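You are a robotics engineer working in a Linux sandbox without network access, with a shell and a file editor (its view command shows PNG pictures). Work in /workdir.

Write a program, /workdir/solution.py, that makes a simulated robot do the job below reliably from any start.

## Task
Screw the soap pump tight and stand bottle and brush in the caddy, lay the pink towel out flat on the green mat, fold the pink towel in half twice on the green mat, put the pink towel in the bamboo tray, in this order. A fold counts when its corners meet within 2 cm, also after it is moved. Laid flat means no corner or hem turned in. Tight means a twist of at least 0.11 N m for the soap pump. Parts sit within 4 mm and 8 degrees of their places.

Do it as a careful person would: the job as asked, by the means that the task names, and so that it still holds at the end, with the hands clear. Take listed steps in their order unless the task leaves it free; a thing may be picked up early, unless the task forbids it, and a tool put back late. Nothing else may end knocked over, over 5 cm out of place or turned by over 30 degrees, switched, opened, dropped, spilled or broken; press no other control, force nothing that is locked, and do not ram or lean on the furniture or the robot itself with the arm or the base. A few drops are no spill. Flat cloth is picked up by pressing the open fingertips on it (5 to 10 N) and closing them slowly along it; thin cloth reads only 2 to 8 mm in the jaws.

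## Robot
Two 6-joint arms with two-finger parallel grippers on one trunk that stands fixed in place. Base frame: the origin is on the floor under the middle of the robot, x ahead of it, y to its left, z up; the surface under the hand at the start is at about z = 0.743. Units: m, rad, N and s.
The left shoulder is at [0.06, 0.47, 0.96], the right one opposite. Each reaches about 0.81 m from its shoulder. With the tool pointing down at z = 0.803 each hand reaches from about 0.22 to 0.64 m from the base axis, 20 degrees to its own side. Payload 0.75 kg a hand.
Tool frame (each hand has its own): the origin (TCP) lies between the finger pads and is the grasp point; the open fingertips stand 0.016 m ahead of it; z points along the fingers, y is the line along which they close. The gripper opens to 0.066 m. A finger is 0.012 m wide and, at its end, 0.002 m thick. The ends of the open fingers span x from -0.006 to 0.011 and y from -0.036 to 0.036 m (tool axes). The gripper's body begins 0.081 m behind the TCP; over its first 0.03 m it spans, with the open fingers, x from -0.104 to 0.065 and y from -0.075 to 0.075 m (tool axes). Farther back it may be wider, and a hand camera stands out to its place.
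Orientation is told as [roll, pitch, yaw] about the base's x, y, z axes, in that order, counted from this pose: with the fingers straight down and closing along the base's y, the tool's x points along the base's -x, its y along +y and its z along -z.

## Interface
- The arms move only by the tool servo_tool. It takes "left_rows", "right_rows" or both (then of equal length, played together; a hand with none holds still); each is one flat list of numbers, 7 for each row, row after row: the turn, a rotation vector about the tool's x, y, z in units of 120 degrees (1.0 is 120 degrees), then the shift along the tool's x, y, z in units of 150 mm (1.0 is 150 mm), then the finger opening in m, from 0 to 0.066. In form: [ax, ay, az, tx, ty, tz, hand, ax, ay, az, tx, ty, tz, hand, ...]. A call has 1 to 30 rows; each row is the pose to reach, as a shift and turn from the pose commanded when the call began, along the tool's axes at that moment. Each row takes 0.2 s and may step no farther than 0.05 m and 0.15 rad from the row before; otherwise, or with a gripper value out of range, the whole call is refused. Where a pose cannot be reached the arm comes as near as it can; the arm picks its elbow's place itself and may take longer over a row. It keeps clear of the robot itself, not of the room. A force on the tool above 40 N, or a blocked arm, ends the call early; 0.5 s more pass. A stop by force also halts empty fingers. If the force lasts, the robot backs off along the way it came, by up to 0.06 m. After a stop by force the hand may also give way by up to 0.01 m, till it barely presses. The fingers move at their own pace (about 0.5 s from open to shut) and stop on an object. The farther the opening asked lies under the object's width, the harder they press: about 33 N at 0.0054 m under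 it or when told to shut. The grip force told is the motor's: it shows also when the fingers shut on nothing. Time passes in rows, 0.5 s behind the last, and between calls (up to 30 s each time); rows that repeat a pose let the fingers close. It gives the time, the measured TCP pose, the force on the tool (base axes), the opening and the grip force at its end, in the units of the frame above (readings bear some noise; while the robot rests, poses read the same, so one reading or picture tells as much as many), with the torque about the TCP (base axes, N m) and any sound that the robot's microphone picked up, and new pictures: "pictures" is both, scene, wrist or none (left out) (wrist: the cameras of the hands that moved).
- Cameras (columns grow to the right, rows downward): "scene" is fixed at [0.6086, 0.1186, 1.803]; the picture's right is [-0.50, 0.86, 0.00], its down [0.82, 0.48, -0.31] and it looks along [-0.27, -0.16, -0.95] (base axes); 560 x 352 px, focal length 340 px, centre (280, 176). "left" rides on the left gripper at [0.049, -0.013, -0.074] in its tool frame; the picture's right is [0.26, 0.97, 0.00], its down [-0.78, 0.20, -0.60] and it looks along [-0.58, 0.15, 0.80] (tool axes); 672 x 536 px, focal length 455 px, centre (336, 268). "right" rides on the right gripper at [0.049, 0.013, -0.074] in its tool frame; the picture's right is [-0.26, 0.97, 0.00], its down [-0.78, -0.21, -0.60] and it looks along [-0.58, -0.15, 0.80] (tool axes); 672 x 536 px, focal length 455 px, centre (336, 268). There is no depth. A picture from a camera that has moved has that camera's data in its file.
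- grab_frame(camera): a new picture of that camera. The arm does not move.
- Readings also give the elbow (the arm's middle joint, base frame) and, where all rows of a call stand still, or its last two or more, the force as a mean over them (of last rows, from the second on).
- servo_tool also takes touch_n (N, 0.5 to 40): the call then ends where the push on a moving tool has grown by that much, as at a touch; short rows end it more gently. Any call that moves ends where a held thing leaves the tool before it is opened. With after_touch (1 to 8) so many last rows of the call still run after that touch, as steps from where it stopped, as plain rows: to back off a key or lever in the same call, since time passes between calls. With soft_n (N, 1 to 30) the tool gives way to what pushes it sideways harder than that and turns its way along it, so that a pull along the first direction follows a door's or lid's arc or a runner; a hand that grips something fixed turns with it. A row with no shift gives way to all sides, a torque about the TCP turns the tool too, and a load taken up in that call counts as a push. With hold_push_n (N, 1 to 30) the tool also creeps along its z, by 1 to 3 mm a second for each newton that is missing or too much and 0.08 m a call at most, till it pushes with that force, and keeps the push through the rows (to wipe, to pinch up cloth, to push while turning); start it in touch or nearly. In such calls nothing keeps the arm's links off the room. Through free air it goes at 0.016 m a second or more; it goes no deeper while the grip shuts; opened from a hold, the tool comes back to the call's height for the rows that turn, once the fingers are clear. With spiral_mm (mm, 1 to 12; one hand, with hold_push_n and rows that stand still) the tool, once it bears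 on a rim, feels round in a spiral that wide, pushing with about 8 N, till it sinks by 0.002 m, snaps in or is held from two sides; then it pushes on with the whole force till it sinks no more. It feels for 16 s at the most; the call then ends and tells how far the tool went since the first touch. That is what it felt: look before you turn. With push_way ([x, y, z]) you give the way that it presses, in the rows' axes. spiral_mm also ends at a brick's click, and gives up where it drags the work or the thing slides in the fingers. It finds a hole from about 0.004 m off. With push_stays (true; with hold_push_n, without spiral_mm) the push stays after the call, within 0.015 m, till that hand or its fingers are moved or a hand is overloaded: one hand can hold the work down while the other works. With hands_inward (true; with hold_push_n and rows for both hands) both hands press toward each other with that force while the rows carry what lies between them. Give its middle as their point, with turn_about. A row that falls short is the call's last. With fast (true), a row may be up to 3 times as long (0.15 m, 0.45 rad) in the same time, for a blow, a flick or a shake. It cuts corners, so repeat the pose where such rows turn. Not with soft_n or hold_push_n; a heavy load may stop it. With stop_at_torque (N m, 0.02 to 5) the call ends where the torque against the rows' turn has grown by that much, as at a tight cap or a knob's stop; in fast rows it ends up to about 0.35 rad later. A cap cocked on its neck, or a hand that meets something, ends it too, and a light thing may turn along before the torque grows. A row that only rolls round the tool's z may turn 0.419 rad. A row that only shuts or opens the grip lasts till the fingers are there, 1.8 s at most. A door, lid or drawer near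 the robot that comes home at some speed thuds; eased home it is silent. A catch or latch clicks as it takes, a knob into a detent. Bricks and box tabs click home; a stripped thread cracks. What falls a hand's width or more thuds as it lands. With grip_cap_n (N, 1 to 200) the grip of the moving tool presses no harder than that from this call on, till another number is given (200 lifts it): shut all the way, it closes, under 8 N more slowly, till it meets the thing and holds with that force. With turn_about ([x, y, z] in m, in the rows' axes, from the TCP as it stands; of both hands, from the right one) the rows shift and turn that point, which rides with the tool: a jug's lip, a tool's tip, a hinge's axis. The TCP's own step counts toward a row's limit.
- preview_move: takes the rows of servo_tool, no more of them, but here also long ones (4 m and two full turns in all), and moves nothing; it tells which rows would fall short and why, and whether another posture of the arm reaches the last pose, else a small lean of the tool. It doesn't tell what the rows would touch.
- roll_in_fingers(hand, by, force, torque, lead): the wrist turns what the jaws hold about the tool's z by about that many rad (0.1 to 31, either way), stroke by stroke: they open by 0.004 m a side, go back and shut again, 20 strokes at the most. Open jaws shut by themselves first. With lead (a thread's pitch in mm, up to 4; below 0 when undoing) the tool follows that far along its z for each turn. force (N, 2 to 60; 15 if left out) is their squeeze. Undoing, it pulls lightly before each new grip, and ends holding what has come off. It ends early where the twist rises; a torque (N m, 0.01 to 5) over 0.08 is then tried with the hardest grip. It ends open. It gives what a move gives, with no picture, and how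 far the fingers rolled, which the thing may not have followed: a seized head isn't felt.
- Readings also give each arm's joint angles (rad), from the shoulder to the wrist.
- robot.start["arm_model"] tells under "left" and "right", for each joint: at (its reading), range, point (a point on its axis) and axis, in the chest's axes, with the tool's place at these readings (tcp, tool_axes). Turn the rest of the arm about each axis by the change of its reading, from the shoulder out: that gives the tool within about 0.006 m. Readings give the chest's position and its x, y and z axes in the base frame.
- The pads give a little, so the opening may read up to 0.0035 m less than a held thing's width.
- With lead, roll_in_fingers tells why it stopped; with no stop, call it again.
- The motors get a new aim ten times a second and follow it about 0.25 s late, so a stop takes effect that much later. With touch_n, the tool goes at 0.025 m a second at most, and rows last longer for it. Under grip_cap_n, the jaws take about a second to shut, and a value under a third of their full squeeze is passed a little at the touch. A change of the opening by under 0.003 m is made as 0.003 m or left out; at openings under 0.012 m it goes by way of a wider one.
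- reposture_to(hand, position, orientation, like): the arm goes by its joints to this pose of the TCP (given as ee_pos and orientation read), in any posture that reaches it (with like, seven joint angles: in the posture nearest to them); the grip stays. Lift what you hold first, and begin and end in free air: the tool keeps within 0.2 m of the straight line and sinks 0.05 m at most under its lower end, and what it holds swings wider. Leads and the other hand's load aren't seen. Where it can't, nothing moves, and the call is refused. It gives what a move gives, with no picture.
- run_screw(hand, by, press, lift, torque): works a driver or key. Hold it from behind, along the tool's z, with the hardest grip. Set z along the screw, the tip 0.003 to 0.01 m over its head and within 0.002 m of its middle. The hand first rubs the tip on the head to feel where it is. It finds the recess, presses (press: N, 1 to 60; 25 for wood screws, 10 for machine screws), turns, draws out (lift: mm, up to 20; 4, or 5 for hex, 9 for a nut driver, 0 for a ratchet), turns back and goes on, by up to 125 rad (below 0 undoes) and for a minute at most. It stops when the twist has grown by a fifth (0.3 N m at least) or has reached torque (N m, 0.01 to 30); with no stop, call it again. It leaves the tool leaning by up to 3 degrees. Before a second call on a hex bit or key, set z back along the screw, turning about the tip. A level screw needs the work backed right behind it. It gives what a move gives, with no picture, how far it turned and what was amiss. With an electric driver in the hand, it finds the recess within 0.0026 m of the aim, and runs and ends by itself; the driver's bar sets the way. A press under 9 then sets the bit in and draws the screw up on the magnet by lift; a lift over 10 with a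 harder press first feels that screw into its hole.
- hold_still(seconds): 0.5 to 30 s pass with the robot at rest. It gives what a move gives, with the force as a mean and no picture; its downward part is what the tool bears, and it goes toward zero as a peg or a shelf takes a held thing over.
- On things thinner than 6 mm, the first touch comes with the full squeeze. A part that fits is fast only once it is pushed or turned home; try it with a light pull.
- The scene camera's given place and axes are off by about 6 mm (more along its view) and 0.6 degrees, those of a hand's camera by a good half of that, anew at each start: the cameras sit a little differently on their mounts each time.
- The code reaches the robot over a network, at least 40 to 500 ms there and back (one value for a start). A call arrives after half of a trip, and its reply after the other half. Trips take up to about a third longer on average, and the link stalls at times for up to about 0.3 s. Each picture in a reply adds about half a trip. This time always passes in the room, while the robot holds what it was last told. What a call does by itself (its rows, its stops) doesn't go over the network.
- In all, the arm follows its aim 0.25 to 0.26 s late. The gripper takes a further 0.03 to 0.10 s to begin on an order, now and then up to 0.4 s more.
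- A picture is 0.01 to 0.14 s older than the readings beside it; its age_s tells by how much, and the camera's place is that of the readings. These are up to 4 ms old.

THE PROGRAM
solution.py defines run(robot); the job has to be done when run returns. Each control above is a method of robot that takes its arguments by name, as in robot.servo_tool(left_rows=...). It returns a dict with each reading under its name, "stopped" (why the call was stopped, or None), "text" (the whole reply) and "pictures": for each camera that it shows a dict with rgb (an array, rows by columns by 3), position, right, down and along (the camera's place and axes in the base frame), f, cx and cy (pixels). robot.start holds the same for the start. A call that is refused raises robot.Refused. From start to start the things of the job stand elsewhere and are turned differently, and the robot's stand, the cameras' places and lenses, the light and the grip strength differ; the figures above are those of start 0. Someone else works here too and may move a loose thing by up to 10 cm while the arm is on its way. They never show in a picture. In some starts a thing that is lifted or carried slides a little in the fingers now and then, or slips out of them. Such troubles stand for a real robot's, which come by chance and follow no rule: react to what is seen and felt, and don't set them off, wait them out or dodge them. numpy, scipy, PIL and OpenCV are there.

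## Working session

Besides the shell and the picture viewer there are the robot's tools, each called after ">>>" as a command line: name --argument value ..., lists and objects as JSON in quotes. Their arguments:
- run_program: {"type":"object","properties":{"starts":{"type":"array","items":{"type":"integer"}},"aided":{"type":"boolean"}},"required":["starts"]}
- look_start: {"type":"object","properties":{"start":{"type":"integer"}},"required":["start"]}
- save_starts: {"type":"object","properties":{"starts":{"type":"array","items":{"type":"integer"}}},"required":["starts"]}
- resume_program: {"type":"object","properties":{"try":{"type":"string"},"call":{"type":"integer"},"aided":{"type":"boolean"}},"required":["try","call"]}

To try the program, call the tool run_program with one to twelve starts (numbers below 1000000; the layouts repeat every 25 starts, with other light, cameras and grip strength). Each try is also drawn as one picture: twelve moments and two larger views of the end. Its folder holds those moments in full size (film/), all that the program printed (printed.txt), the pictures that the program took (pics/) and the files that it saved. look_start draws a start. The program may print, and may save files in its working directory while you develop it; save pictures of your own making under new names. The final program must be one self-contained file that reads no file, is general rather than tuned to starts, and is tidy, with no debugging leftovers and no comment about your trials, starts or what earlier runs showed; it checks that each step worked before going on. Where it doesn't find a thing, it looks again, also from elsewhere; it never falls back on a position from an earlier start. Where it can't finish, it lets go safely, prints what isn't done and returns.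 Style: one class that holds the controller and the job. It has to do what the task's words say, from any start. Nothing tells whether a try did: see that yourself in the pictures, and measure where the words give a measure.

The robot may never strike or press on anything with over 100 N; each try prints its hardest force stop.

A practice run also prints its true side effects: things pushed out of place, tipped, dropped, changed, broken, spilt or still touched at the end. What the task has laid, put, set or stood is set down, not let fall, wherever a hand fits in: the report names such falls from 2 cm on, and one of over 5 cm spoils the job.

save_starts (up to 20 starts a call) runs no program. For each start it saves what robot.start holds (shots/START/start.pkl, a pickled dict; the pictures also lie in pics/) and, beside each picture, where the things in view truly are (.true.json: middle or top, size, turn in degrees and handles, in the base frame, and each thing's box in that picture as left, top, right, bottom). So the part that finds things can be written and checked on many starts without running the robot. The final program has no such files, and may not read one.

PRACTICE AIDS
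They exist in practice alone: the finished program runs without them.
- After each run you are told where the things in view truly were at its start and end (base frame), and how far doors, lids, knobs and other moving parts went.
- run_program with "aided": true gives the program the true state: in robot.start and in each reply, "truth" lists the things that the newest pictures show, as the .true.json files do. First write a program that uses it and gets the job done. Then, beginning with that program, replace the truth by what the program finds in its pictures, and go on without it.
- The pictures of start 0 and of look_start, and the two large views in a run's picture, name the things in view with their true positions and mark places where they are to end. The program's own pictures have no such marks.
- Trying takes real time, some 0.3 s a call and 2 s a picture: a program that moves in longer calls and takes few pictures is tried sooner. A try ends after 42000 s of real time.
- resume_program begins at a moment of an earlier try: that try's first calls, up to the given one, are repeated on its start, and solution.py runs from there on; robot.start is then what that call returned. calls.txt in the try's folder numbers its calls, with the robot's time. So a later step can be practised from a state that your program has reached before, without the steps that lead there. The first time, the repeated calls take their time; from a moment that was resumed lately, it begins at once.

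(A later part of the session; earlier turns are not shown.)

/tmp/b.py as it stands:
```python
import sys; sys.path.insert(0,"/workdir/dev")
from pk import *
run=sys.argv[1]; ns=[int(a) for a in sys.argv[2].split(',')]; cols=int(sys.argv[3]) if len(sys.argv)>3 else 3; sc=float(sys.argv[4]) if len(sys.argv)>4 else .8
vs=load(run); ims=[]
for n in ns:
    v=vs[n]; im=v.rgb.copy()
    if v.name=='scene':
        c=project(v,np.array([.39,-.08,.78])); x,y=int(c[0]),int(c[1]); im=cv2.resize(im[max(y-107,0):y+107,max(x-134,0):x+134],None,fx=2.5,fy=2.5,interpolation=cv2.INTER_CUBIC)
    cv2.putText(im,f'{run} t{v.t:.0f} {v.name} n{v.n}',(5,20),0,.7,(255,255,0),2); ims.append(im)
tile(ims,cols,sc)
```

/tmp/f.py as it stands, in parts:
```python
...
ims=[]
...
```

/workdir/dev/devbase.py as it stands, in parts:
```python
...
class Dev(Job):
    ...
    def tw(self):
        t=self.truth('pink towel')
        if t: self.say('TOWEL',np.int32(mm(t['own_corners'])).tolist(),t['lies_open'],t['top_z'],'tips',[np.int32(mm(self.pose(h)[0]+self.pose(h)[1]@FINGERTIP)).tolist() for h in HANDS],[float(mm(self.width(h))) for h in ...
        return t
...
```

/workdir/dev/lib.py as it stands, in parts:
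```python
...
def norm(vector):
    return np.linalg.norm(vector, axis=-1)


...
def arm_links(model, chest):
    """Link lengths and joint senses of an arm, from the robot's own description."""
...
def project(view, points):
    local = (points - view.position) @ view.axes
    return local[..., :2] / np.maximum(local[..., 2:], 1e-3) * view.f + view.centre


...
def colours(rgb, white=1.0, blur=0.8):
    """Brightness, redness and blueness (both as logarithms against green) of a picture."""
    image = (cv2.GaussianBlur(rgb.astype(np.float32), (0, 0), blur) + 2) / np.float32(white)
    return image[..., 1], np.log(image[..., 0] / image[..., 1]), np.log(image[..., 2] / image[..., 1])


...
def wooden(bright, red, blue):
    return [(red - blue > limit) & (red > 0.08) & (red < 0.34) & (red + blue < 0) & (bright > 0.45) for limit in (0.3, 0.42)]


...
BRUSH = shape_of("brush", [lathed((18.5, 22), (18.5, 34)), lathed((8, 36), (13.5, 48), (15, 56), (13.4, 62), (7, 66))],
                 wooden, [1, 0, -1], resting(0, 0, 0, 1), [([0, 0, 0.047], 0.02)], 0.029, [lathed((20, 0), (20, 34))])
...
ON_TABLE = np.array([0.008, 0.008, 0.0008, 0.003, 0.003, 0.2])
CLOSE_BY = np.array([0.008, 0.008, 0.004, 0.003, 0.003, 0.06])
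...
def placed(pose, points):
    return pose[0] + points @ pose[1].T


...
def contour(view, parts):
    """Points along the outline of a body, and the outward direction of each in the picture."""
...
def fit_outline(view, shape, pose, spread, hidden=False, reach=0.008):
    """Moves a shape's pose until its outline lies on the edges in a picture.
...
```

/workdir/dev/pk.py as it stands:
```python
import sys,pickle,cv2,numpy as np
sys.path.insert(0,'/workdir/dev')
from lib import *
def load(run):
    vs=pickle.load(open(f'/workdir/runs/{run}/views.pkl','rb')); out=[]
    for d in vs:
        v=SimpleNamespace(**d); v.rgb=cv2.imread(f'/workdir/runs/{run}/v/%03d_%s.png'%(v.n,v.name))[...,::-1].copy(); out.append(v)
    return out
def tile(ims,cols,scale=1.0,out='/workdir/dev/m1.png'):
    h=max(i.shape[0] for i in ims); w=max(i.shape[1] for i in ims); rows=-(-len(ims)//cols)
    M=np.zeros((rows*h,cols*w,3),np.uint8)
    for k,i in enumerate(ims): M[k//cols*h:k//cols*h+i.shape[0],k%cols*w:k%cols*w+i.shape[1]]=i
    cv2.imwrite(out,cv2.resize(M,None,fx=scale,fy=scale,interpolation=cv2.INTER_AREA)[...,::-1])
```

View /workdir/dev/m2.png

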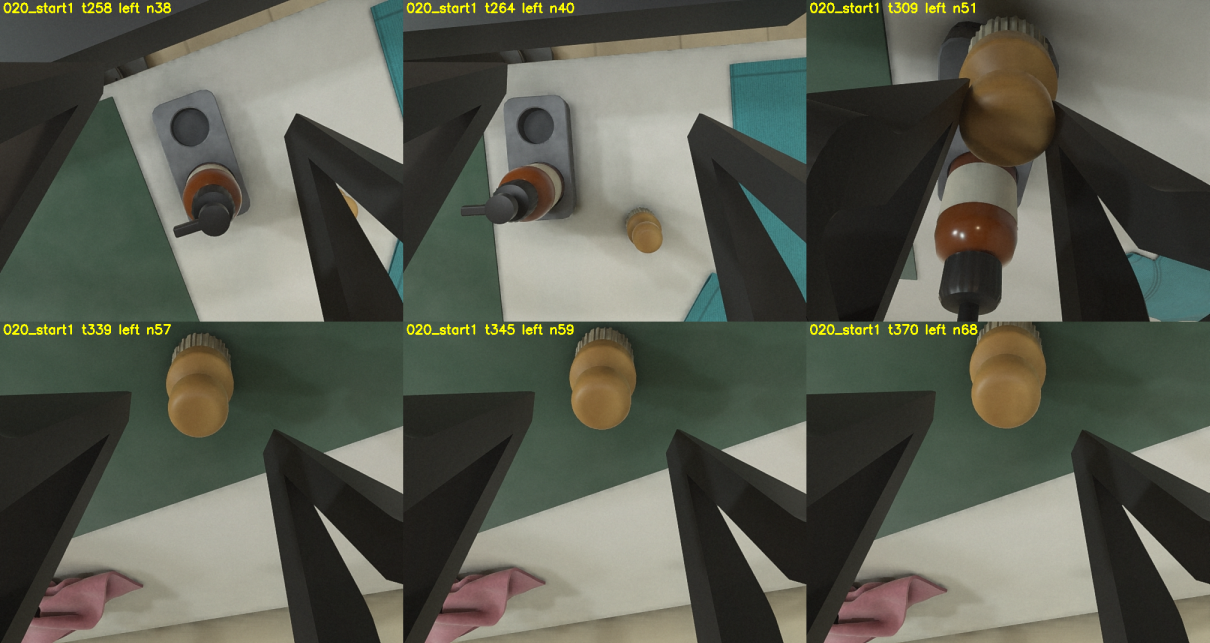

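View /workdir/dev/m1.png

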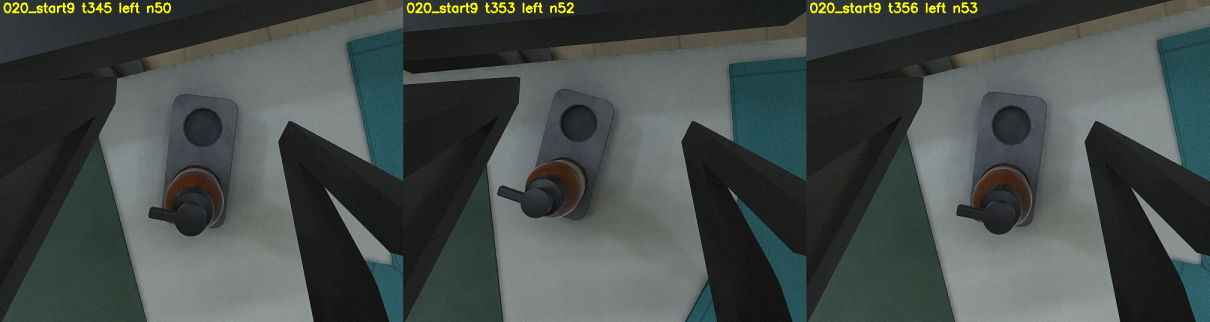

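```bash
cd /workdir/dev; cat > /tmp/h.py <<'E'
import sys; sys.path.insert(0,"/workdir/dev")
from pk import *
vs=load('020_start1'); ims=[]
for n in (57,68):
    v=vs[n]; b,r,bl=colours(v.rgb,v.white,.7)
    for p in ((330,150),(330,110),(330,70),(300,90),(365,100),(330,180)): print(n,p,[round(float(a[p[1],p[0]]),2) for a in (b,r,bl)])
    for m in wooden(b,r,bl): ims.append(np.dstack([m*255]*3).astype(np.uint8)//2+v.rgb//2)
tile(ims,4,.45)
E
python3 /tmp/h.py; grep -rn "out of reach" /workdir/runs/020_start1/printed.txt | head -3
```

```text
57 (330, 150) [0.59, 0.28, -0.52]
57 (330, 110) [0.59, 0.27, -0.51]
57 (330, 70) [0.59, 0.27, -0.49]
57 (300, 90) [0.72, 0.2, -0.3]
57 (365, 100) [0.52, 0.22, -0.47]
57 (330, 180) [0.6, 0.26, -0.52]
68 (330, 150) [0.65, 0.27, -0.53]
68 (330, 110) [0.67, 0.27, -0.49]
68 (330, 70) [0.55, 0.3, -0.54]
68 (300, 90) [0.76, 0.24, -0.42]
68 (365, 100) [0.69, 0.23, -0.44]
68 (330, 180) [0.46, -0.21, -0.16]
```

View /workdir/dev/m1.png

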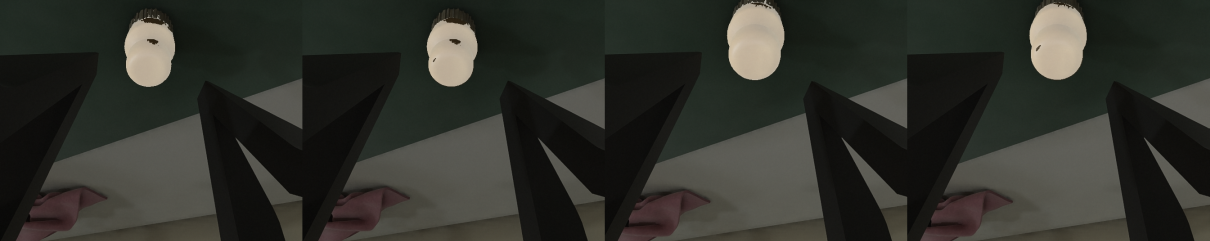

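```bash
cd /workdir/dev; cat > /tmp/h.py <<'E'
import sys; sys.path.insert(0,"/workdir/dev")
from pk import *
vs=load('020_start1'); ims=[]
for n in (57,67,68,49):
    v=vs[n]; t=[t for t in v.truth if 'brush' in t['name']][0]
    pose=np.array(t['centre'])-[0,0,.033],np.eye(3)
    for sp in (ON_TABLE,CLOSE_BY):
        p,q=fit_outline(v,BRUSH,pose,sp); print(n,np.round((p[0]-pose[0])*1000,1),round(q,2),v.pose['left'][0], v.pose['left'][1][:,2])
    im=v.rgb.copy(); pts,_=contour(v,[placed(p,a) for a in BRUSH.parts])
    for x,y in project(v,pts): cv2.circle(im,(int(x),int(y)),1,(255,0,0),-1)
    ims.append(im[:280,200:480])
tile(ims,4,1)
E
python3 /tmp/h.py
```

```text
57 [-1.9  0.2  0.4] 0.52 [0.43705095 0.1214686  0.8627159 ] [ 0.10450912 -0.09698919 -0.98978328]
57 [-3.3  1.1  5.5] 0.98 [0.43705095 0.1214686  0.8627159 ] [ 0.10450912 -0.09698919 -0.98978328]
67 [-1.6  0.5  0.4] 0.59 [0.43882793 0.12287659 0.86480461] [ 0.10749068 -0.09653442 -0.98950839]
67 [-2.9  1.3  5.1] 0.99 [0.43882793 0.12287659 0.86480461] [ 0.10749068 -0.09653442 -0.98950839]
68 [-2.3 -0.2  0.5] 0.54 [0.44796334 0.11472036 0.85058679] [ 0.10367292 -0.0933931  -0.99021697]
68 [-3.3  1.7  5. ] 0.99 [0.44796334 0.11472036 0.85058679] [ 0.10367292 -0.0933931  -0.99021697]
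49 [-1.7  1.4  0.1] 0.92 [0.23008755 0.47821368 0.84771935] [ 0.07001213  0.00291267 -0.99754189]
49 [-2.4  1.1  1.2] 0.88 [0.23008755 0.47821368 0.84771935] [ 0.07001213  0.00291267 -0.99754189]
```

View /workdir/dev/m1.png

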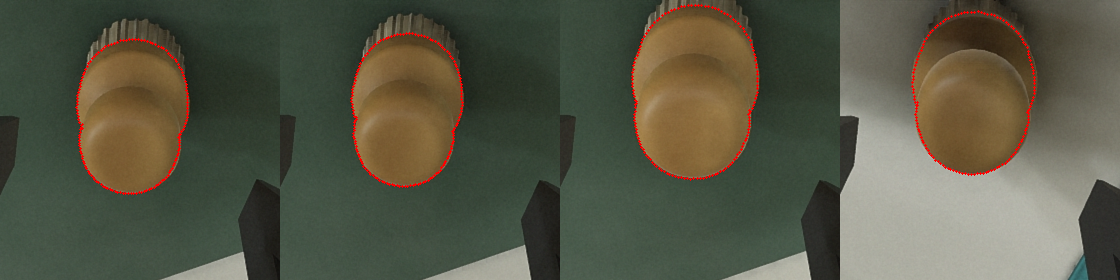

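```bash
cd /workdir/runs; ls | tr '\n' ' '; echo; for d in 020_start10[0-8]; do echo "== $d"; awk '/option stow/{p=1} p{print} /TRAY|RETRY/{p=0}' $d/log.txt | cut -c1-215 | head -9; done | head -60
```

```text
002_start1 004_start0 005_start0 005_start1 006_start0 006_start1 007_start0 007_start1 008_start0 008_start1 008_start2 008_start3 008_start4 008_start5 009_start0 009_start1 009_start5 010_start0 010_start1 010_start2 010_start3 010_start4 010_start5 011_start0 012_start0 013_start0 013_start1 013_start10 013_start11 013_start2 013_start3 013_start4 013_start5 013_start6 013_start7 013_start8 013_start9 014_start11 014_start2 014_start5 014_start9 015_start0 015_start1 015_start11 015_start2 015_start36 015_start9 016_start0 016_start1 016_start11 016_start2 016_start36 016_start9 017_start0 017_start1 017_start100 017_start101 017_start102 017_start103 017_start104 017_start105 017_start106 017_start107 017_start36 017_start9 018_start101 019_start102 020_start0 020_start1 020_start100 020_start101 020_start102 020_start103 020_start104 020_start105 020_start106 020_start107 020_start108 020_start9 
== 020_start100
[311.2] option stow (0.05, 0.55)
[319.3] press [2.5] rise [-3.1] [[-1.6, 1.8, 5.7]] F [21]
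[320.8] right 12 at [ 269.8 -119.5  769.2] err [ -1.9 -18.6   8.8] F [-0.8, 1.8, -1.6] w 35.0 stopped in row 3 (right hand): the force on the tool passed its limit at 46 N (the readings are from after the stop); the
[329.0] width [8.0]
[329.0] TOWEL [[265, -94, 791], [223, -114, 804], [231, -112, 796], [244, -115, 792]] 0.26 0.81 tips [[266, 582, 1058], [270, -109, 792]] [39.6, 8.0]
[336.9] TOWEL [[180, -396, 825], [190, -447, 981], [203, -440, 980], [221, -435, 974]] 0.1 0.983 tips [[266, 582, 1058], [219, -404, 971]] [39.6, 7.6]
[341.2] TOWEL [[301, -428, 800], [461, -456, 788], [461, -447, 784], [461, -433, 780]] 0.24 0.815 tips [[266, 582, 1058], [446, -404, 779]] [39.6, 7.7]
[350.3] sheet [ 330.9 -413.5  743. ] [268.4 166.7] area 0.290 [2.66 1.81 1.86 1.78] [np.False_, np.False_] False
[350.3] TOWEL [[299, -430, 800], [477, -449, 763], [477, -446, 757], [477, -439, 752]] 0.25 0.814 tips [[270, 585, 1063], [266, -588, 1057]] [39.6, 45.4]
== 020_start101
== 020_start102
[351.4] option stow (0.066, 0.4)
[358.5] press [2.1] rise [-3.3] [[-1.9, -0.9, 5.4]] F [24]
[359.4] right 12 at [ 286.7 -119.7  771.7] err [ -1.3 -32.   10.7] F [1.8, -0.4, 6.5] w 59.5 stopped in row 2 (right hand): the force on the tool passed its limit at 48 N (the readings are from after the stop); the 
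[366.9] width [5.1]
[366.9] TOWEL [[225, -80, 795], [217, -103, 787], [220, -114, 801], [261, -121, 809]] 0.26 0.812 tips [[267, 586, 1059], [282, -111, 804]] [40.3, 5.1]
[371.7] TOWEL [[181, -157, 759], [165, -117, 746], [179, -416, 979], [223, -413, 981]] 0.32 0.982 tips [[267, 586, 1059], [227, -396, 975]] [40.3, 5.0]
[375.2] TOWEL [[184, -168, 758], [164, -131, 747], [432, -417, 815], [446, -412, 783]] 0.3 0.815 tips [[267, 586, 1059], [450, -393, 778]] [40.3, 5.0]
[383.3] sheet [ 315.3 -272.   743. ] [162.3 388.2] area 0.327 [2.64 1.9  1.54 1.81] [np.False_, np.False_] False
[383.3] TOWEL [[182, -168, 756], [164, -128, 746], [461, -390, 786], [451, -405, 764]] 0.32 0.794 tips [[271, 581, 1059], [272, -594, 1061]] [40.3, 44.6]
== 020_start103
[266.6] option stow (0.05, 0.55)
[274.3] press [2.6] rise [-3.6] [[1.9, 1.2, 6.2]] F [15]
[278.7] width [7.2]
[278.7] TOWEL [[330, -101, 795], [358, -95, 796], [354, -101, 746], [340, -102, 781]] 0.21 0.809 tips [[270, 584, 1060], [313, -80, 779]] [39.5, 7.2]
[285.5] TOWEL [[282, -354, 991], [270, -328, 987], [270, -278, 766], [290, -342, 977]] 0.13 0.991 tips [[270, 583, 1061], [276, -367, 969]] [39.5, 7.2]
[289.3] TOWEL [[519, -366, 801], [510, -338, 800], [326, -292, 785], [523, -354, 784]] 0.24 0.801 tips [[270, 583, 1061], [506, -378, 780]] [39.5, 7.2]
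[297.5] sheet [ 404.3 -363.6  743. ] [260.5 163.9] area 0.258 [2.24 1.92 1.85 1.98] [np.False_, np.False_] False
[297.5] TOWEL [[538, -371, 766], [527, -339, 753], [327, -292, 784], [537, -359, 749]] 0.25 0.797 tips [[268, 585, 1061], [271, -586, 1061]] [39.5, 44.8]
[297.5] TRAY 225.3 [[0, 0, 0], [-10, 20, 4], [1, -12, 17], [-210, 67, 35]]
== 020_start104
== 020_start105
== 020_start106
[397.5] option stow (0.05, 0.55)
[404.4] press [3.5] rise [-3.3] [[1.2, 1.9, 6.8]] F [26]
[405.4] right 12 at [ 266.7 -111.2  771.1] err [  1.  -21.1   9.8] F [-1.2, -4.7, 6.6] w 40.3 stopped in row 3 (right hand): the force on the tool passed its limit at 50 N (the readings are from after the stop); the
[408.5] width [5.3]
[408.5] TOWEL [[214, -103, 806], [216, -88, 800], [229, -113, 793], [217, -106, 802]] 0.25 0.823 tips [[270, 588, 1063], [266, -100, 802]] [40.0, 5.3]
[414.6] TOWEL [[195, -446, 973], [183, -351, 768], [177, -397, 834], [204, -438, 975]] 0.14 0.982 tips [[270, 588, 1064], [223, -402, 972]] [40.0, 4.0]
[418.1] TOWEL [[457, -444, 778], [264, -423, 820], [294, -463, 808], [461, -437, 775]] 0.29 0.82 tips [[270, 588, 1064], [452, -395, 774]] [40.0, 4.0]
[426.1] sheet [ 322.4 -392.   743. ] [247.5 207.3] area 0.296 [1.74 1.74 1.65 2.6 ] [np.False_, np.False_] False
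[426.1] TOWEL [[460, -446, 763], [269, -491, 774], [308, -478, 808], [464, -441, 760]] 0.29 0.808 tips [[270, 582, 1055], [271, -591, 1058]] [40.0, 45.5]
== 020_start107
[261.1] option stow (0.066, 0.7)
[268.3] right 2 at [ 282.9 -111.   781.3] err [ 3.5 -2.6  7.8] F [1.0, -3.7, 5.2] w 65.8 stopped in row 2 (right hand): the force on the tool passed its limit at 45 N (the readings are from after the stop); the comm
[272.4] width [6.5]
[272.4] TOWEL [[237, -94, 791], [238, -75, 810], [232, -106, 746], [231, -89, 782]] 0.25 0.81 tips [[270, 585, 1070], [275, -69, 786]] [40.3, 6.5]
[278.8] TOWEL [[238, -400, 983], [217, -397, 980], [280, -356, 760], [239, -404, 968]] 0.12 0.986 tips [[270, 585, 1069], [229, -353, 967]] [40.3, 6.5]
[282.3] TOWEL [[467, -391, 785], [452, -392, 790], [333, -369, 749], [465, -395, 771]] 0.3 0.793 tips [[270, 585, 1069], [446, -346, 777]] [40.3, 6.5]
[290.3] sheet [ 341.7 -350.4  743. ] [269.5 179.4] area 0.318 [1.83 2.12 1.82 1.83] [np.False_, np.False_] False
[290.3] TOWEL [[481, -390, 754], [465, -396, 763], [333, -369, 749], [477, -394, 750]] 0.3 0.793 tips [[268, 583, 1056], [270, -589, 1059]] [40.3, 44.7]
[290.3] TRAY 149.5 [[0, 0, 0], [144, -25, 1], [148, -21, 5], [132, -27, 14]]
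== 020_start108
```

```bash
cd /workdir/dev; python3 - <<'E'
import pickle,glob
for r in ('020_start107','020_start106'):
    print(r,[(v['n'],v['name'][0],int(v['t'])) for v in pickle.load(open('/workdir/runs/'+r+'/views.pkl','rb'))][-42:])
E
grep -h "FOLD\|FLAT\|TRAY" /workdir/runs/020_start10[67]/printed.txt | cut -c1-150
```

```text
020_start107 [(30, 's', 208), (31, 's', 208), (32, 'l', 213), (33, 'r', 219), (34, 's', 234), (35, 'l', 234), (36, 's', 236), (37, 's', 236), (38, 's', 240), (39, 'l', 240), (40, 's', 251), (41, 's', 251), (42, 'r', 256), (43, 's', 261), (44, 's', 272), (45, 'r', 272), (46, 's', 278), (47, 's', 282), (48, 's', 290), (49, 's', 290), (50, 'r', 294), (51, 's', 297), (52, 's', 297), (53, 'r', 300), (54, 'l', 323), (55, 's', 323), (56, 'l', 331), (57, 's', 343), (58, 's', 357), (59, 's', 357), (60, 'r', 364), (61, 'r', 365), (62, 'l', 386), (63, 's', 386), (64, 'l', 394), (65, 'r', 414), (66, 's', 414), (67, 'r', 421), (68, 'l', 438), (69, 's', 438), (70, 'l', 445), (71, 's', 459)]
020_start106 [(36, 's', 281), (37, 's', 281), (38, 's', 299), (39, 's', 303), (40, 's', 311), (41, 's', 311), (42, 's', 323), (43, 's', 327), (44, 'l', 327), (45, 'r', 327), (46, 's', 335), (47, 's', 335), (48, 'l', 339), (49, 'r', 343), (50, 's', 349), (51, 's', 351), (52, 's', 352), (53, 's', 358), (54, 's', 358), (55, 's', 370), (56, 'l', 370), (57, 's', 373), (58, 's', 373), (59, 's', 377), (60, 'l', 377), (61, 's', 387), (62, 's', 387), (63, 'r', 392), (64, 's', 397), (65, 's', 408), (66, 'r', 408), (67, 's', 414), (68, 's', 418), (69, 's', 426), (70, 's', 426), (71, 'r', 430), (72, 's', 432), (73, 's', 432), (74, 'r', 435), (75, 'l', 454), (76, 's', 454), (77, 'l', 463)]
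[311.4 r3276] FLAT 0.97
[335.4 r3414] FOLD1 [[-9, -3, 18], [-10, -4, 17]]
[358.7 r3543] FOLD1 [[-8, -3, 20], [-7, -5, 17]]
[387.6 r3724] FOLD2 29.1 [[0, 0, 0], [-9, 7, 15], [-14, 12, 17], [-8, 28, 23]]
[426.1 r3979] TRAY 201.3 [[0, 0, 0], [-4, -5, 3], [-195, -50, 14], [-156, -37, 48]]
[181.5 r2110] FLAT 1.0
[208.4 r2366] FOLD1 [[5, 9, 23], [4, -10, 20]]
[251.4 r2654] FOLD2 13.6 [[0, 0, 0], [0, 4, 13], [5, 1, 17], [8, 11, 26]]
[290.3 r2885] TRAY 149.5 [[0, 0, 0], [144, -25, 1], [148, -21, 5], [132, -27, 14]]
```

```bash
cd /workdir/dev; python3 /tmp/b.py 020_start107 32,33,35,41,42,45 3 0.62
```

```text
(no output)
```

View /workdir/dev/m1.png

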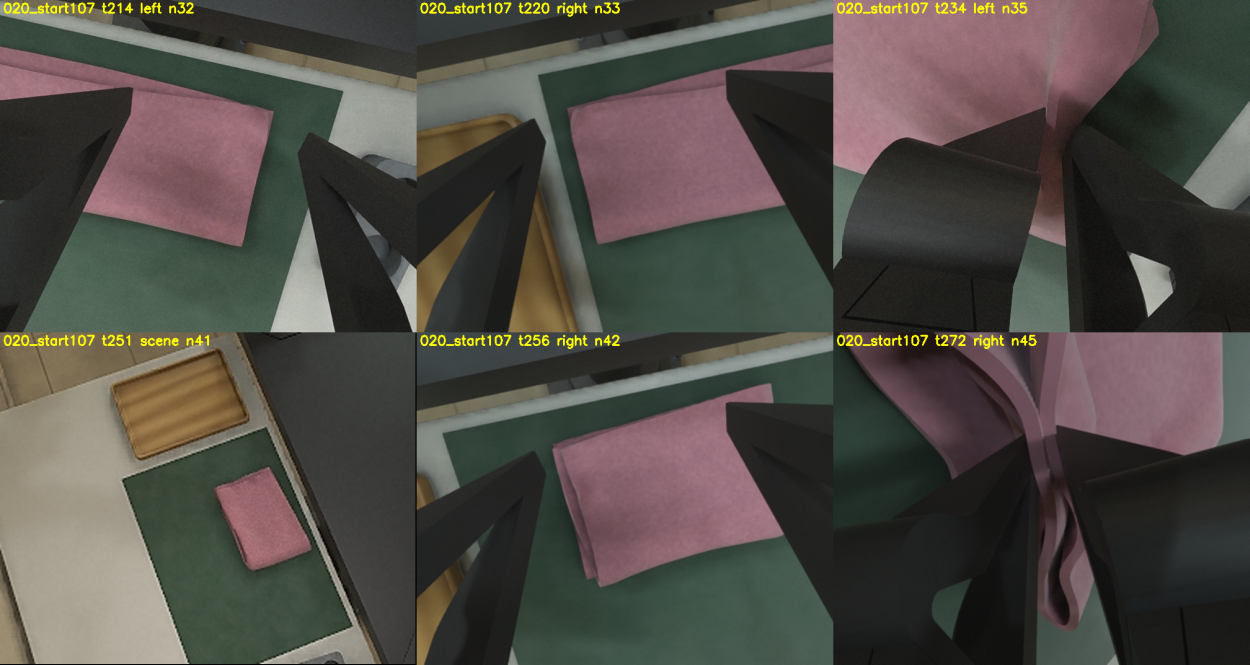

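```bash
cd /workdir/runs; cat > /tmp/hl.py <<'E'
import re,sys,glob,numpy as np
for f in sorted(glob.glob('/workdir/runs/'+sys.argv[1]+'/log.txt')):
    L=open(f).read().split('\n'); w=None; out=[]
    for i,l in enumerate(L):
        if '] width' in l: w=l.split('width')[1].strip()
        if '] length' in l:
            t=L[i+1]; C=np.array(eval(t[t.index('[['):t.index(']]')+2])); r=t[t.index('tips')+5:]; T=np.array(eval(r[:r.index(']]')+2])); T=T[np.argmax(T[:,2])]
            out.append('%s t%s w%s L%d drop%s'%('',l[1:6].strip()[:-2],w[1:-1],float(l.split()[-1])*1000,sorted((T[2]-C[:,2]).tolist())))
        if '] sheet' in l: out.append(' t%s SHEET %s'%(l[1:6].strip()[:-2],l[l.index('area'):].split('[')[0]+re.sub('np.|alse_?|rue_?','',l[l.rindex('[')-0:])))
        if 'option fold' in l: break
    print(f.split('/')[-2],' |'.join(out).replace(', ',','))
E
python3 /tmp/hl.py '020_start10*'
```

```text
020_start100  t10 SHEET area 0.214 [F,F] F | t36 w8.3 L401 drop[-30,125,255,417] | t69 w7.6 L469 drop[23,194,366,451] | t98 w4.7 L511 drop[3,236,373,474] | t167 SHEET area 0.861 [T,T] F | t201 SHEET area 0.955 [T,F] T
020_start101  t7 SHEET area 0.210 [F,F] F | t34 w5.0 L489 drop[-8,279,386,505] | t92 SHEET area 0.672 [F,F] F | t116 w4.0 L401 drop[79,245,297,403] | t141 w4.0 L476 drop[11,198,359,460] | t164 w4.3 L452 drop[18,221,356,455] | t192 w5.0 L471 drop[4,195,363,466] | t218 w4.3 L340 drop[121,169,316,346] | t245 w4.7 L497 drop[11,241,362,472] | t303 SHEET area 0.832 [F,T] F | t330 SHEET area 0.892 [T,T] F | t360 SHEET area 0.880 [T,T] F | t389 SHEET area 0.996 [T,T] T
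020_start102  t7 SHEET area 0.216 [F,F] F | t36 w7.8 L426 drop[-33,173,397,461] | t65 w8.3 L409 drop[33,86,340,403] | t90 w4.2 L437 drop[42,195,363,436] | t113 w4.2 L435 drop[16,168,354,459] | t140 w7.4 L332 drop[70,107,333,355] | t166 w7.5 L448 drop[50,136,381,428] | t190 w4.0 L504 drop[14,234,384,491] | t249 SHEET area 0.885 [F,T] F | t278 SHEET area 0.934 [T,T] T
020_start103  t9 SHEET area 0.213 [F,F] F | t37 w6.1 L491 drop[-24,218,399,513] | t98 SHEET area 0.761 [F,T] F | t129 SHEET area 0.912 [T,T] F | t162 SHEET area 0.975 [T,T] T
020_start104  t10 SHEET area 0.189 [F,F] F | t39 w7.0 L405 drop[-1,86,252,409] | t74 w3.8 L473 drop[62,165,419,469] | t103 w4.4 L473 drop[15,155,343,452] | t132 w2.9 L480 drop[23,223,366,451] | t201 SHEET area 0.440 [F,F] F | t231 w8.2 L341 drop[69,161,260,355] | t266 w6.2 L429 drop[29,169,308,421] | t295 w4.2 L456 drop[19,212,358,453] | t324 w9.6 L424 drop[46,187,308,411] | t353 w9.8 L344 drop[58,126,200,349]
020_start105  t9 SHEET area 0.201 [F,F] F | t33 w8.7 L417 drop[-22,152,368,447] | t59 w8.1 L404 drop[60,97,370,385] | t87 w7.6 L394 drop[28,30,320,397] | t113 w7.2 L381 drop[40,79,348,386] | t145 w8.1 L390 drop[58,63,324,388] | t172 w6.1 L436 drop[0,106,405,437] | t198 w8.1 L393 drop[46,46,341,390] | t243 SHEET area 0.336 [F,F] F | t280 SHEET area 0.190 [F,F] F | t311 w7.9 L381 drop[94,108,366,389] | t343 w5.8 L492 drop[17,221,339,463]
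020_start106  t8 SHEET area 0.219 [F,F] F | t35 w5.9 L440 drop[-12,175,397,463] | t62 w7.3 L418 drop[22,148,349,409] | t86 w4.2 L479 drop[12,213,357,461] | t112 w4.2 L471 drop[6,220,355,465] | t138 w4.2 L393 drop[72,185,324,391] | t166 w4.0 L489 drop[4,232,356,474] | t222 SHEET area 0.884 [F,T] F | t251 SHEET area 0.844 [T,T] F | t281 SHEET area 0.904 [T,T] F | t311 SHEET area 0.985 [T,T] T
020_start107  t8 SHEET area 0.196 [F,F] F | t36 w7.3 L409 drop[-21,144,350,430] | t63 w3.4 L483 drop[-8,244,392,498] | t119 SHEET area 0.946 [T,F] F | t151 SHEET area 0.958 [T,T] F | t181 SHEET area 1.022 [T,T] T
020_start108  t34 SHEET area 0.198 [F,F] F | t63 w6.8 L451 drop[-23,161,395,476] | t89 w8.3 L406 drop[7,34,373,381] | t115 w3.6 L445 drop[117,133,432,434] | t146 w7.2 L410 drop[9,158,336,405] | t182 w6.7 L344 drop[79,93,306,346] | t214 w8.3 L391 drop[15,211,261,393] | t240 w4.3 L449 drop[26,208,356,449] | t280 SHEET area 0.401 [T,F] F | t308 SHEET area 0.789 [T,T] F | t337 SHEET area 0.987 [T,T] F | t374 SHEET area 0.966 [T,T] F | t406 SHEET area 1.006 [T,T] T
```

```bash
cd /workdir/dev; cat > /tmp/s.py <<'E'
import sys; sys.path.insert(0,"/workdir/dev")
from pk import *
# s.py run:t,t,t run:t ...  scene crops nearest to times
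ims=[]
for a in sys.argv[3:]:
    run,ts=a.split(':'); vs=[v for v in load(run) if v.name=='scene']
    for t in ts.split(','):
        v=min(vs,key=lambda v:abs(v.t-float(t)))
        X,Y=np.meshgrid(np.arange(.62,.15,-.0015),np.arange(.34,-.36-.16*(sys.argv[2]=='t'),-.0015),indexing='ij')
        p=project(v,np.dstack([X,Y,X*0+.748])).astype(np.float32); im=cv2.remap(v.rgb,p[...,0],p[...,1],cv2.INTER_CUBIC)
        im=np.clip(im*(190/v.white),0,255).astype(np.uint8)
        for T in v.truth or []:
            if 'towel' in T['name']:
                for c in T['own_corners']: cv2.circle(im,(int((.34-c[1])/.0015),int((.62-c[0])/.0015)),3,(0,0,255),-1)
        cv2.putText(im,f'{run[-3:]} t{v.t:.0f}',(5,20),0,.7,(255,255,0),2); ims.append(im)
tile(ims,int(sys.argv[1]),min(1,1300/int(sys.argv[1])/ims[0].shape[1]))
E
python3 /tmp/s.py 4 m 020_start101:303,330,360,389 020_start106:222,251,281,311 020_start107:119,151,181 020_start100:201
```

```text
Traceback (most recent call last):
  File "/tmp/s.py", line 14, in <module>
    for c in T['own_corners']: cv2.circle(im,(int((.34-c[1])/.0015),int((.62-c[0])/.0015)),3,(0,0,255),-1)
             ~^^^^^^^^^^^^^^^
KeyError: 'own_corners'
```

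View /workdir/dev/m1.png

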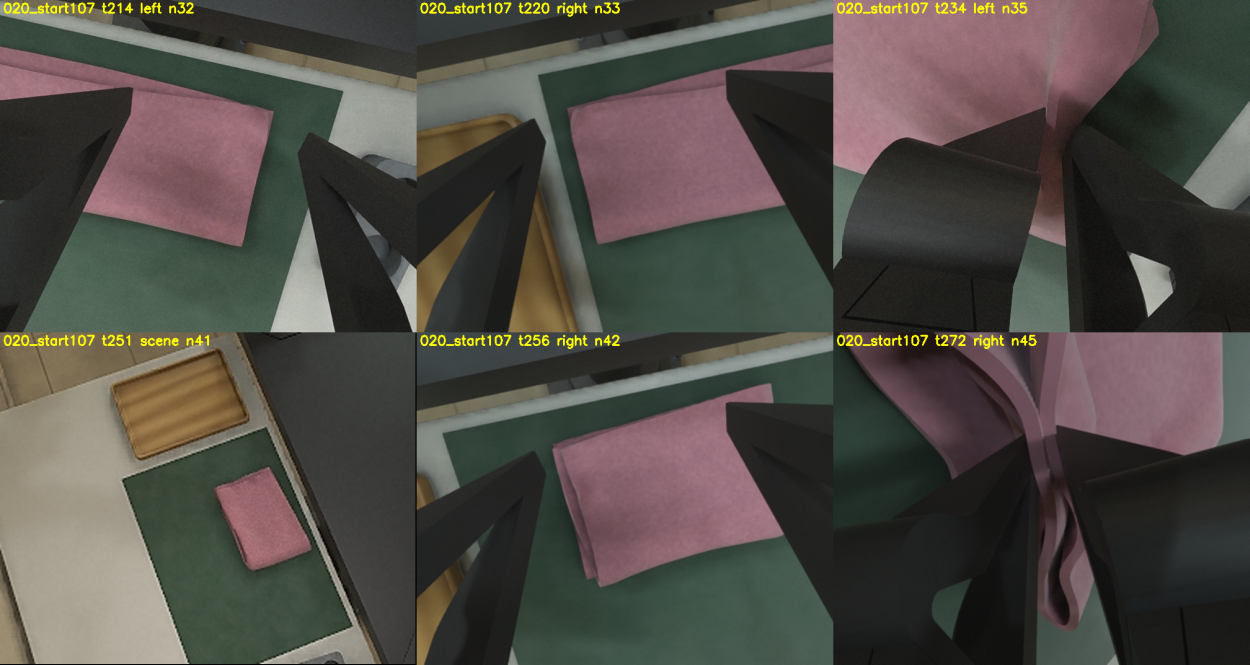

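```bash
cd /workdir/dev; sed -i "s/if 'towel' in T\['name'\]/if T['name']=='pink towel'/; s/T\['own_corners'\]/T.get('own_corners',[])/" /tmp/s.py; python3 /tmp/s.py 4 m 020_start101:303,330,360,389 020_start106:222,251,281,311 020_start107:119,151,181 020_start100:201
```

```text
(no output)
```

View /workdir/dev/m1.png

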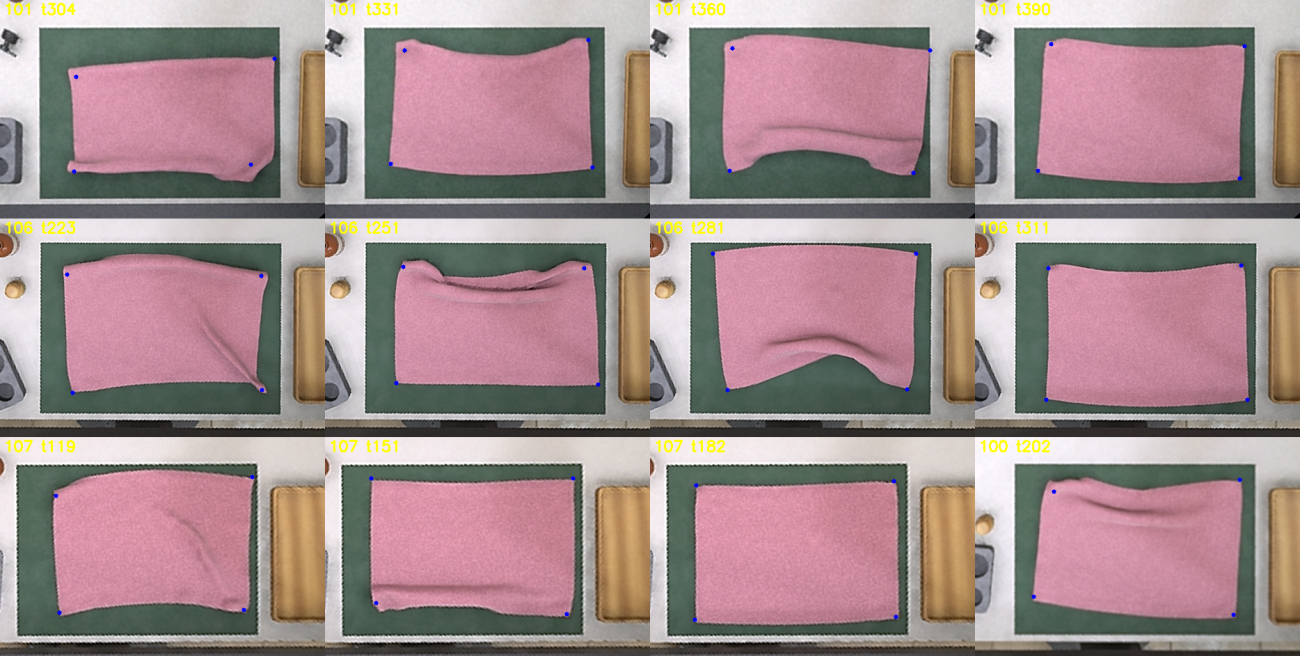

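```bash
cd /workdir/runs; grep -h "width \[.*,.*\]" 020_start10*/log.txt | sed 's/.*width//' | tr '\n' ' '; echo; for s in 106 107; do awk '/option fold/{p=1} p&&/TOWEL|width|base|press/{print} /option stow/{p=0}' 020_start$s/log.txt | sed 's/, /,/g' | cut -c1-175 | sed -n '1,7p;/base/,$p' | head -13; done; python3 - <<'E'
import pickle,numpy as np,glob
for r in sorted(glob.glob('020_start10[0-5]')):
    vs=pickle.load(open(r+'/views.pkl','rb')); o=[]
    for a,b in zip(vs,vs[1:]):
        g=lambda v:[np.array(t['own_corners']) for t in v['truth'] or [] if 'own_corners' in t and t['name']=='pink towel']
        if a['name']!='scene' and b['name']=='scene' and g(a) and g(b) and g(a)[0][:,2].max()>1.2:
            A,B=g(a)[0],g(b)[0]; k=np.argmin(A[:,2]); top=max(a['pose'].values(),key=lambda p:p[0][2])[0]
            o.append((round(b['t']-a['t'],1),int(1000*np.linalg.norm(A[k]-B[k])),np.int32(1000*(A[k]-top)[:2]).tolist()))
    print(r,o[:5])
E
```

```text
 [6.0, 5.3]  [6.5, 3.9]  [4.0, 4.3]  [2.5, 4.0]  [4.0, 4.0]  [4.0, 4.3]  [3.8, 7.5]  [5.1, 6.2]  [8.4, 5.1]  [4.6, 2.9]  [4.6, 3.6]  [6.2, 3.7]  [2.6, 2.6]  [4.6, 4.0]  [3.7, 3.7]  [3.4, 3.4]  [3.6, 4.2]  [3.4, 3.6]  [6.7, 4.0]  [5.2, 8.3]  [3.8, 3.4]  [3.2, 4.5]  [4.5, 4.7] 
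[319.5] press [0.6 2. ] rise [-5.3 -4.8] [[0.5,-0.6,5.9],[-0.3,0.4,6.7]] F [5,8]
[323.6] width [3.7,3.7]
[323.6] TOWEL [[472,179,786],[235,187,751],[233,-247,749],[472,-234,776]] 0.9 0.801 tips [[471,156,781],[470,-218,773]] [3.7,3.7]
[327.2] TOWEL [[271,191,768],[235,187,751],[233,-247,749],[269,-244,765]] 0.49 0.783 tips [[270,169,761],[268,-226,761]] [3.7,3.7]
[335.4] TOWEL [[224,183,764],[234,187,747],[233,-247,746],[224,-250,764]] 0.5 0.764 tips [[265,582,1060],[269,-581,1063]] [34.8,34.5]
[347.9] press [-2.6 -4.9] rise [-2.6 -2.5] [[0.9,1.3,0.1],[-0.0,-1.6,-2.4]] F [-1,1]
[348.8] press [-3.  -2.9] rise [-5.2 -7.4] [[0.8,1.2,-0.4],[0.7,-0.6,-0.4]] F [0,6]
[373.4] base [286. -24. 743.] [151.5 187.9] [-0.  1.  0.] [ 268.3 -117.9  743. ]
[377.6] TOWEL [[212,-93,785],[234,-69,794],[223,-117,747],[216,-109,766]] 0.27 0.794 tips [[267,-76,770],[269,-585,1062]] [4.4,12.3]
[387.6] TOWEL [[209,-105,764],[215,-89,770],[223,-117,747],[214,-110,762]] 0.27 0.793 tips [[273,588,1064],[269,-584,1061]] [40.0,12.3]
[189.5] press [0.8 1.8] rise [-4.7 -5.2] [[-2.3,-0.2,5.5],[-1.1,0.0,7.1]] F [10,9]
[193.6] width [3.4,3.6]
[193.6] TOWEL [[482,205,777],[229,242,746],[236,-191,746],[491,-154,776]] 0.96 0.791 tips [[478,202,775],[483,-158,775]] [3.4,3.6]
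[199.5] TOWEL [[256,209,764],[229,242,746],[236,-191,746],[262,-162,761]] 0.51 0.776 tips [[254,209,761],[263,-166,760]] [3.4,3.4]
[208.4] TOWEL [[233,232,766],[229,242,746],[233,-193,746],[238,-184,769]] 0.51 0.769 tips [[267,587,1063],[269,-588,1064]] [35.1,35.1]
[229.7] press [0.3] rise [-2.5] [[-1.5,1.7,2.8]] F [25]
[234.0] width [7.8]
[236.7] base [293.  -24.1 743. ] [151.2 186.1] [-0.0282  0.9996  0.    ] [ 276.6 -117.7  743. ]
[240.7] TOWEL [[234,-55,792],[241,-38,769],[228,-110,746],[233,-100,768]] 0.26 0.81 tips [[275,-61,769],[268,-584,1058]] [7.8,66.0]
[251.4] TOWEL [[233,-109,763],[236,-99,772],[228,-110,746],[228,-106,759]] 0.26 0.785 tips [[273,586,1072],[271,-587,1065]] [40.3,66.0]
020_start100 [(0.0, 5, [75, -28]), (0.0, 3, [12, -65]), (0.0, 11, [-76, 75]), (0.0, 2, [45, 24]), (0.0, 3, [17, -77])]
020_start101 [(0.0, 17, [11, -28]), (0.0, 1, [-47, -14]), (0.0, 0, [9, 81]), (0.0, 8, [54, -78]), (0.0, 3, [1, 7])]
020_start102 [(0.0, 5, [-7, -51]), (0.0, 15, [-25, -46]), (0.0, 17, [46, 78]), (0.0, 6, [73, 1]), (0.0, 2, [-14, -12])]
020_start103 [(0.0, 50, [25, -40]), (0.0, 2, [55, -3]), (0.0, 3, [37, -79]), (0.0, 4, [44, -76])]
020_start104 [(0.0, 18, [5, -22]), (0.0, 27, [-18, -35]), (0.0, 39, [-23, 102]), (0.0, 2, [8, -106]), (0.0, 0, [52, 86])]
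020_start105 [(0.0, 28, [-14, -101]), (0.0, 14, [35, -39]), (0.0, 3, [54, 38]), (0.0, 13, [51, -51]), (0.0, 8, [17, 32])]
```

```bash
cd /workdir/runs; for s in 100 102 103 106 107; do awk '/option across/{p=1} p&&/TOWEL|width|base/{print} /base/{p=0}' 020_start$s/log.txt | sed 's/, /,/g' | cut -c1-150 | tail -2; done; python3 - <<'E'
import sys,pickle; sys.path.insert(0,'/workdir/dev')
from lib import *
s=pickle.load(open('/workdir/shots/0/start.pkl','rb')); l=arm_links(s['arm_model']['right'],np.array(s['chest position'])); print(l)
E
```

```text
[281.8] TOWEL [[281,177,925],[241,197,938],[228,-111,764],[237,-123,751]] 0.37 0.938 tips [[291,173,921],[269,-584,1061]] [10.8,12.2]
[281.8] base [296.8 -29.4 743. ] [156.  200.5] [0.0454 0.999  0.    ] [ 269.9 -128.5  743. ]
[327.3] TOWEL [[249,197,917],[240,162,933],[221,-124,748],[261,-141,749]] 0.38 0.938 tips [[298,173,926],[264,-583,1060]] [3.5,65.9]
[327.3] base [308. -33. 743.] [159.6 206. ] [-0.  1.  0.] [ 287.2 -136.   743. ]
[239.8] TOWEL [[335,173,934],[343,187,923],[354,-104,746],[343,-102,751]] 0.27 0.958 tips [[318,173,921],[269,-583,1059]] [8.6,12.3]
[239.8] base [310. -20. 743.] [131.3 179.8] [-0.  1.  0.] [ 323.6 -109.9  743. ]
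[373.4] TOWEL [[218,155,939],[249,206,912],[223,-117,747],[216,-110,766]] 0.37 0.939 tips [[270,177,918],[269,-585,1062]] [4.4,12.3]
[373.4] base [286. -24. 743.] [151.5 187.9] [-0.  1.  0.] [ 268.3 -117.9  743. ]
[236.7] TOWEL [[234,182,947],[246,201,922],[228,-110,746],[233,-100,768]] 0.36 0.947 tips [[275,174,923],[268,-584,1058]] [7.8,66.0]
[236.7] base [293.  -24.1 743. ] [151.2 186.1] [-0.0282  0.9996  0.    ] [ 276.6 -117.7  743. ]
namespace(shoulder=array([ 0.0601, -0.47  ,  0.9599]), upper=np.float64(0.3058547694576627), bend=np.float64(0.19590668340608064), fore=np.float64(0.2999950999599827), hand=np.float64(0.19971725013127933), sense=array([1., 1., 1., 1., 1., 1.]), limits=array([[-3.05433,  3.05433],
       [-1.81514,  1.22173],
       [ 0.03491,  3.10669],
       [-3.05433,  3.05433],
       [-1.8326 ,  2.19911],
       [-3.05433,  3.05433]]))
```

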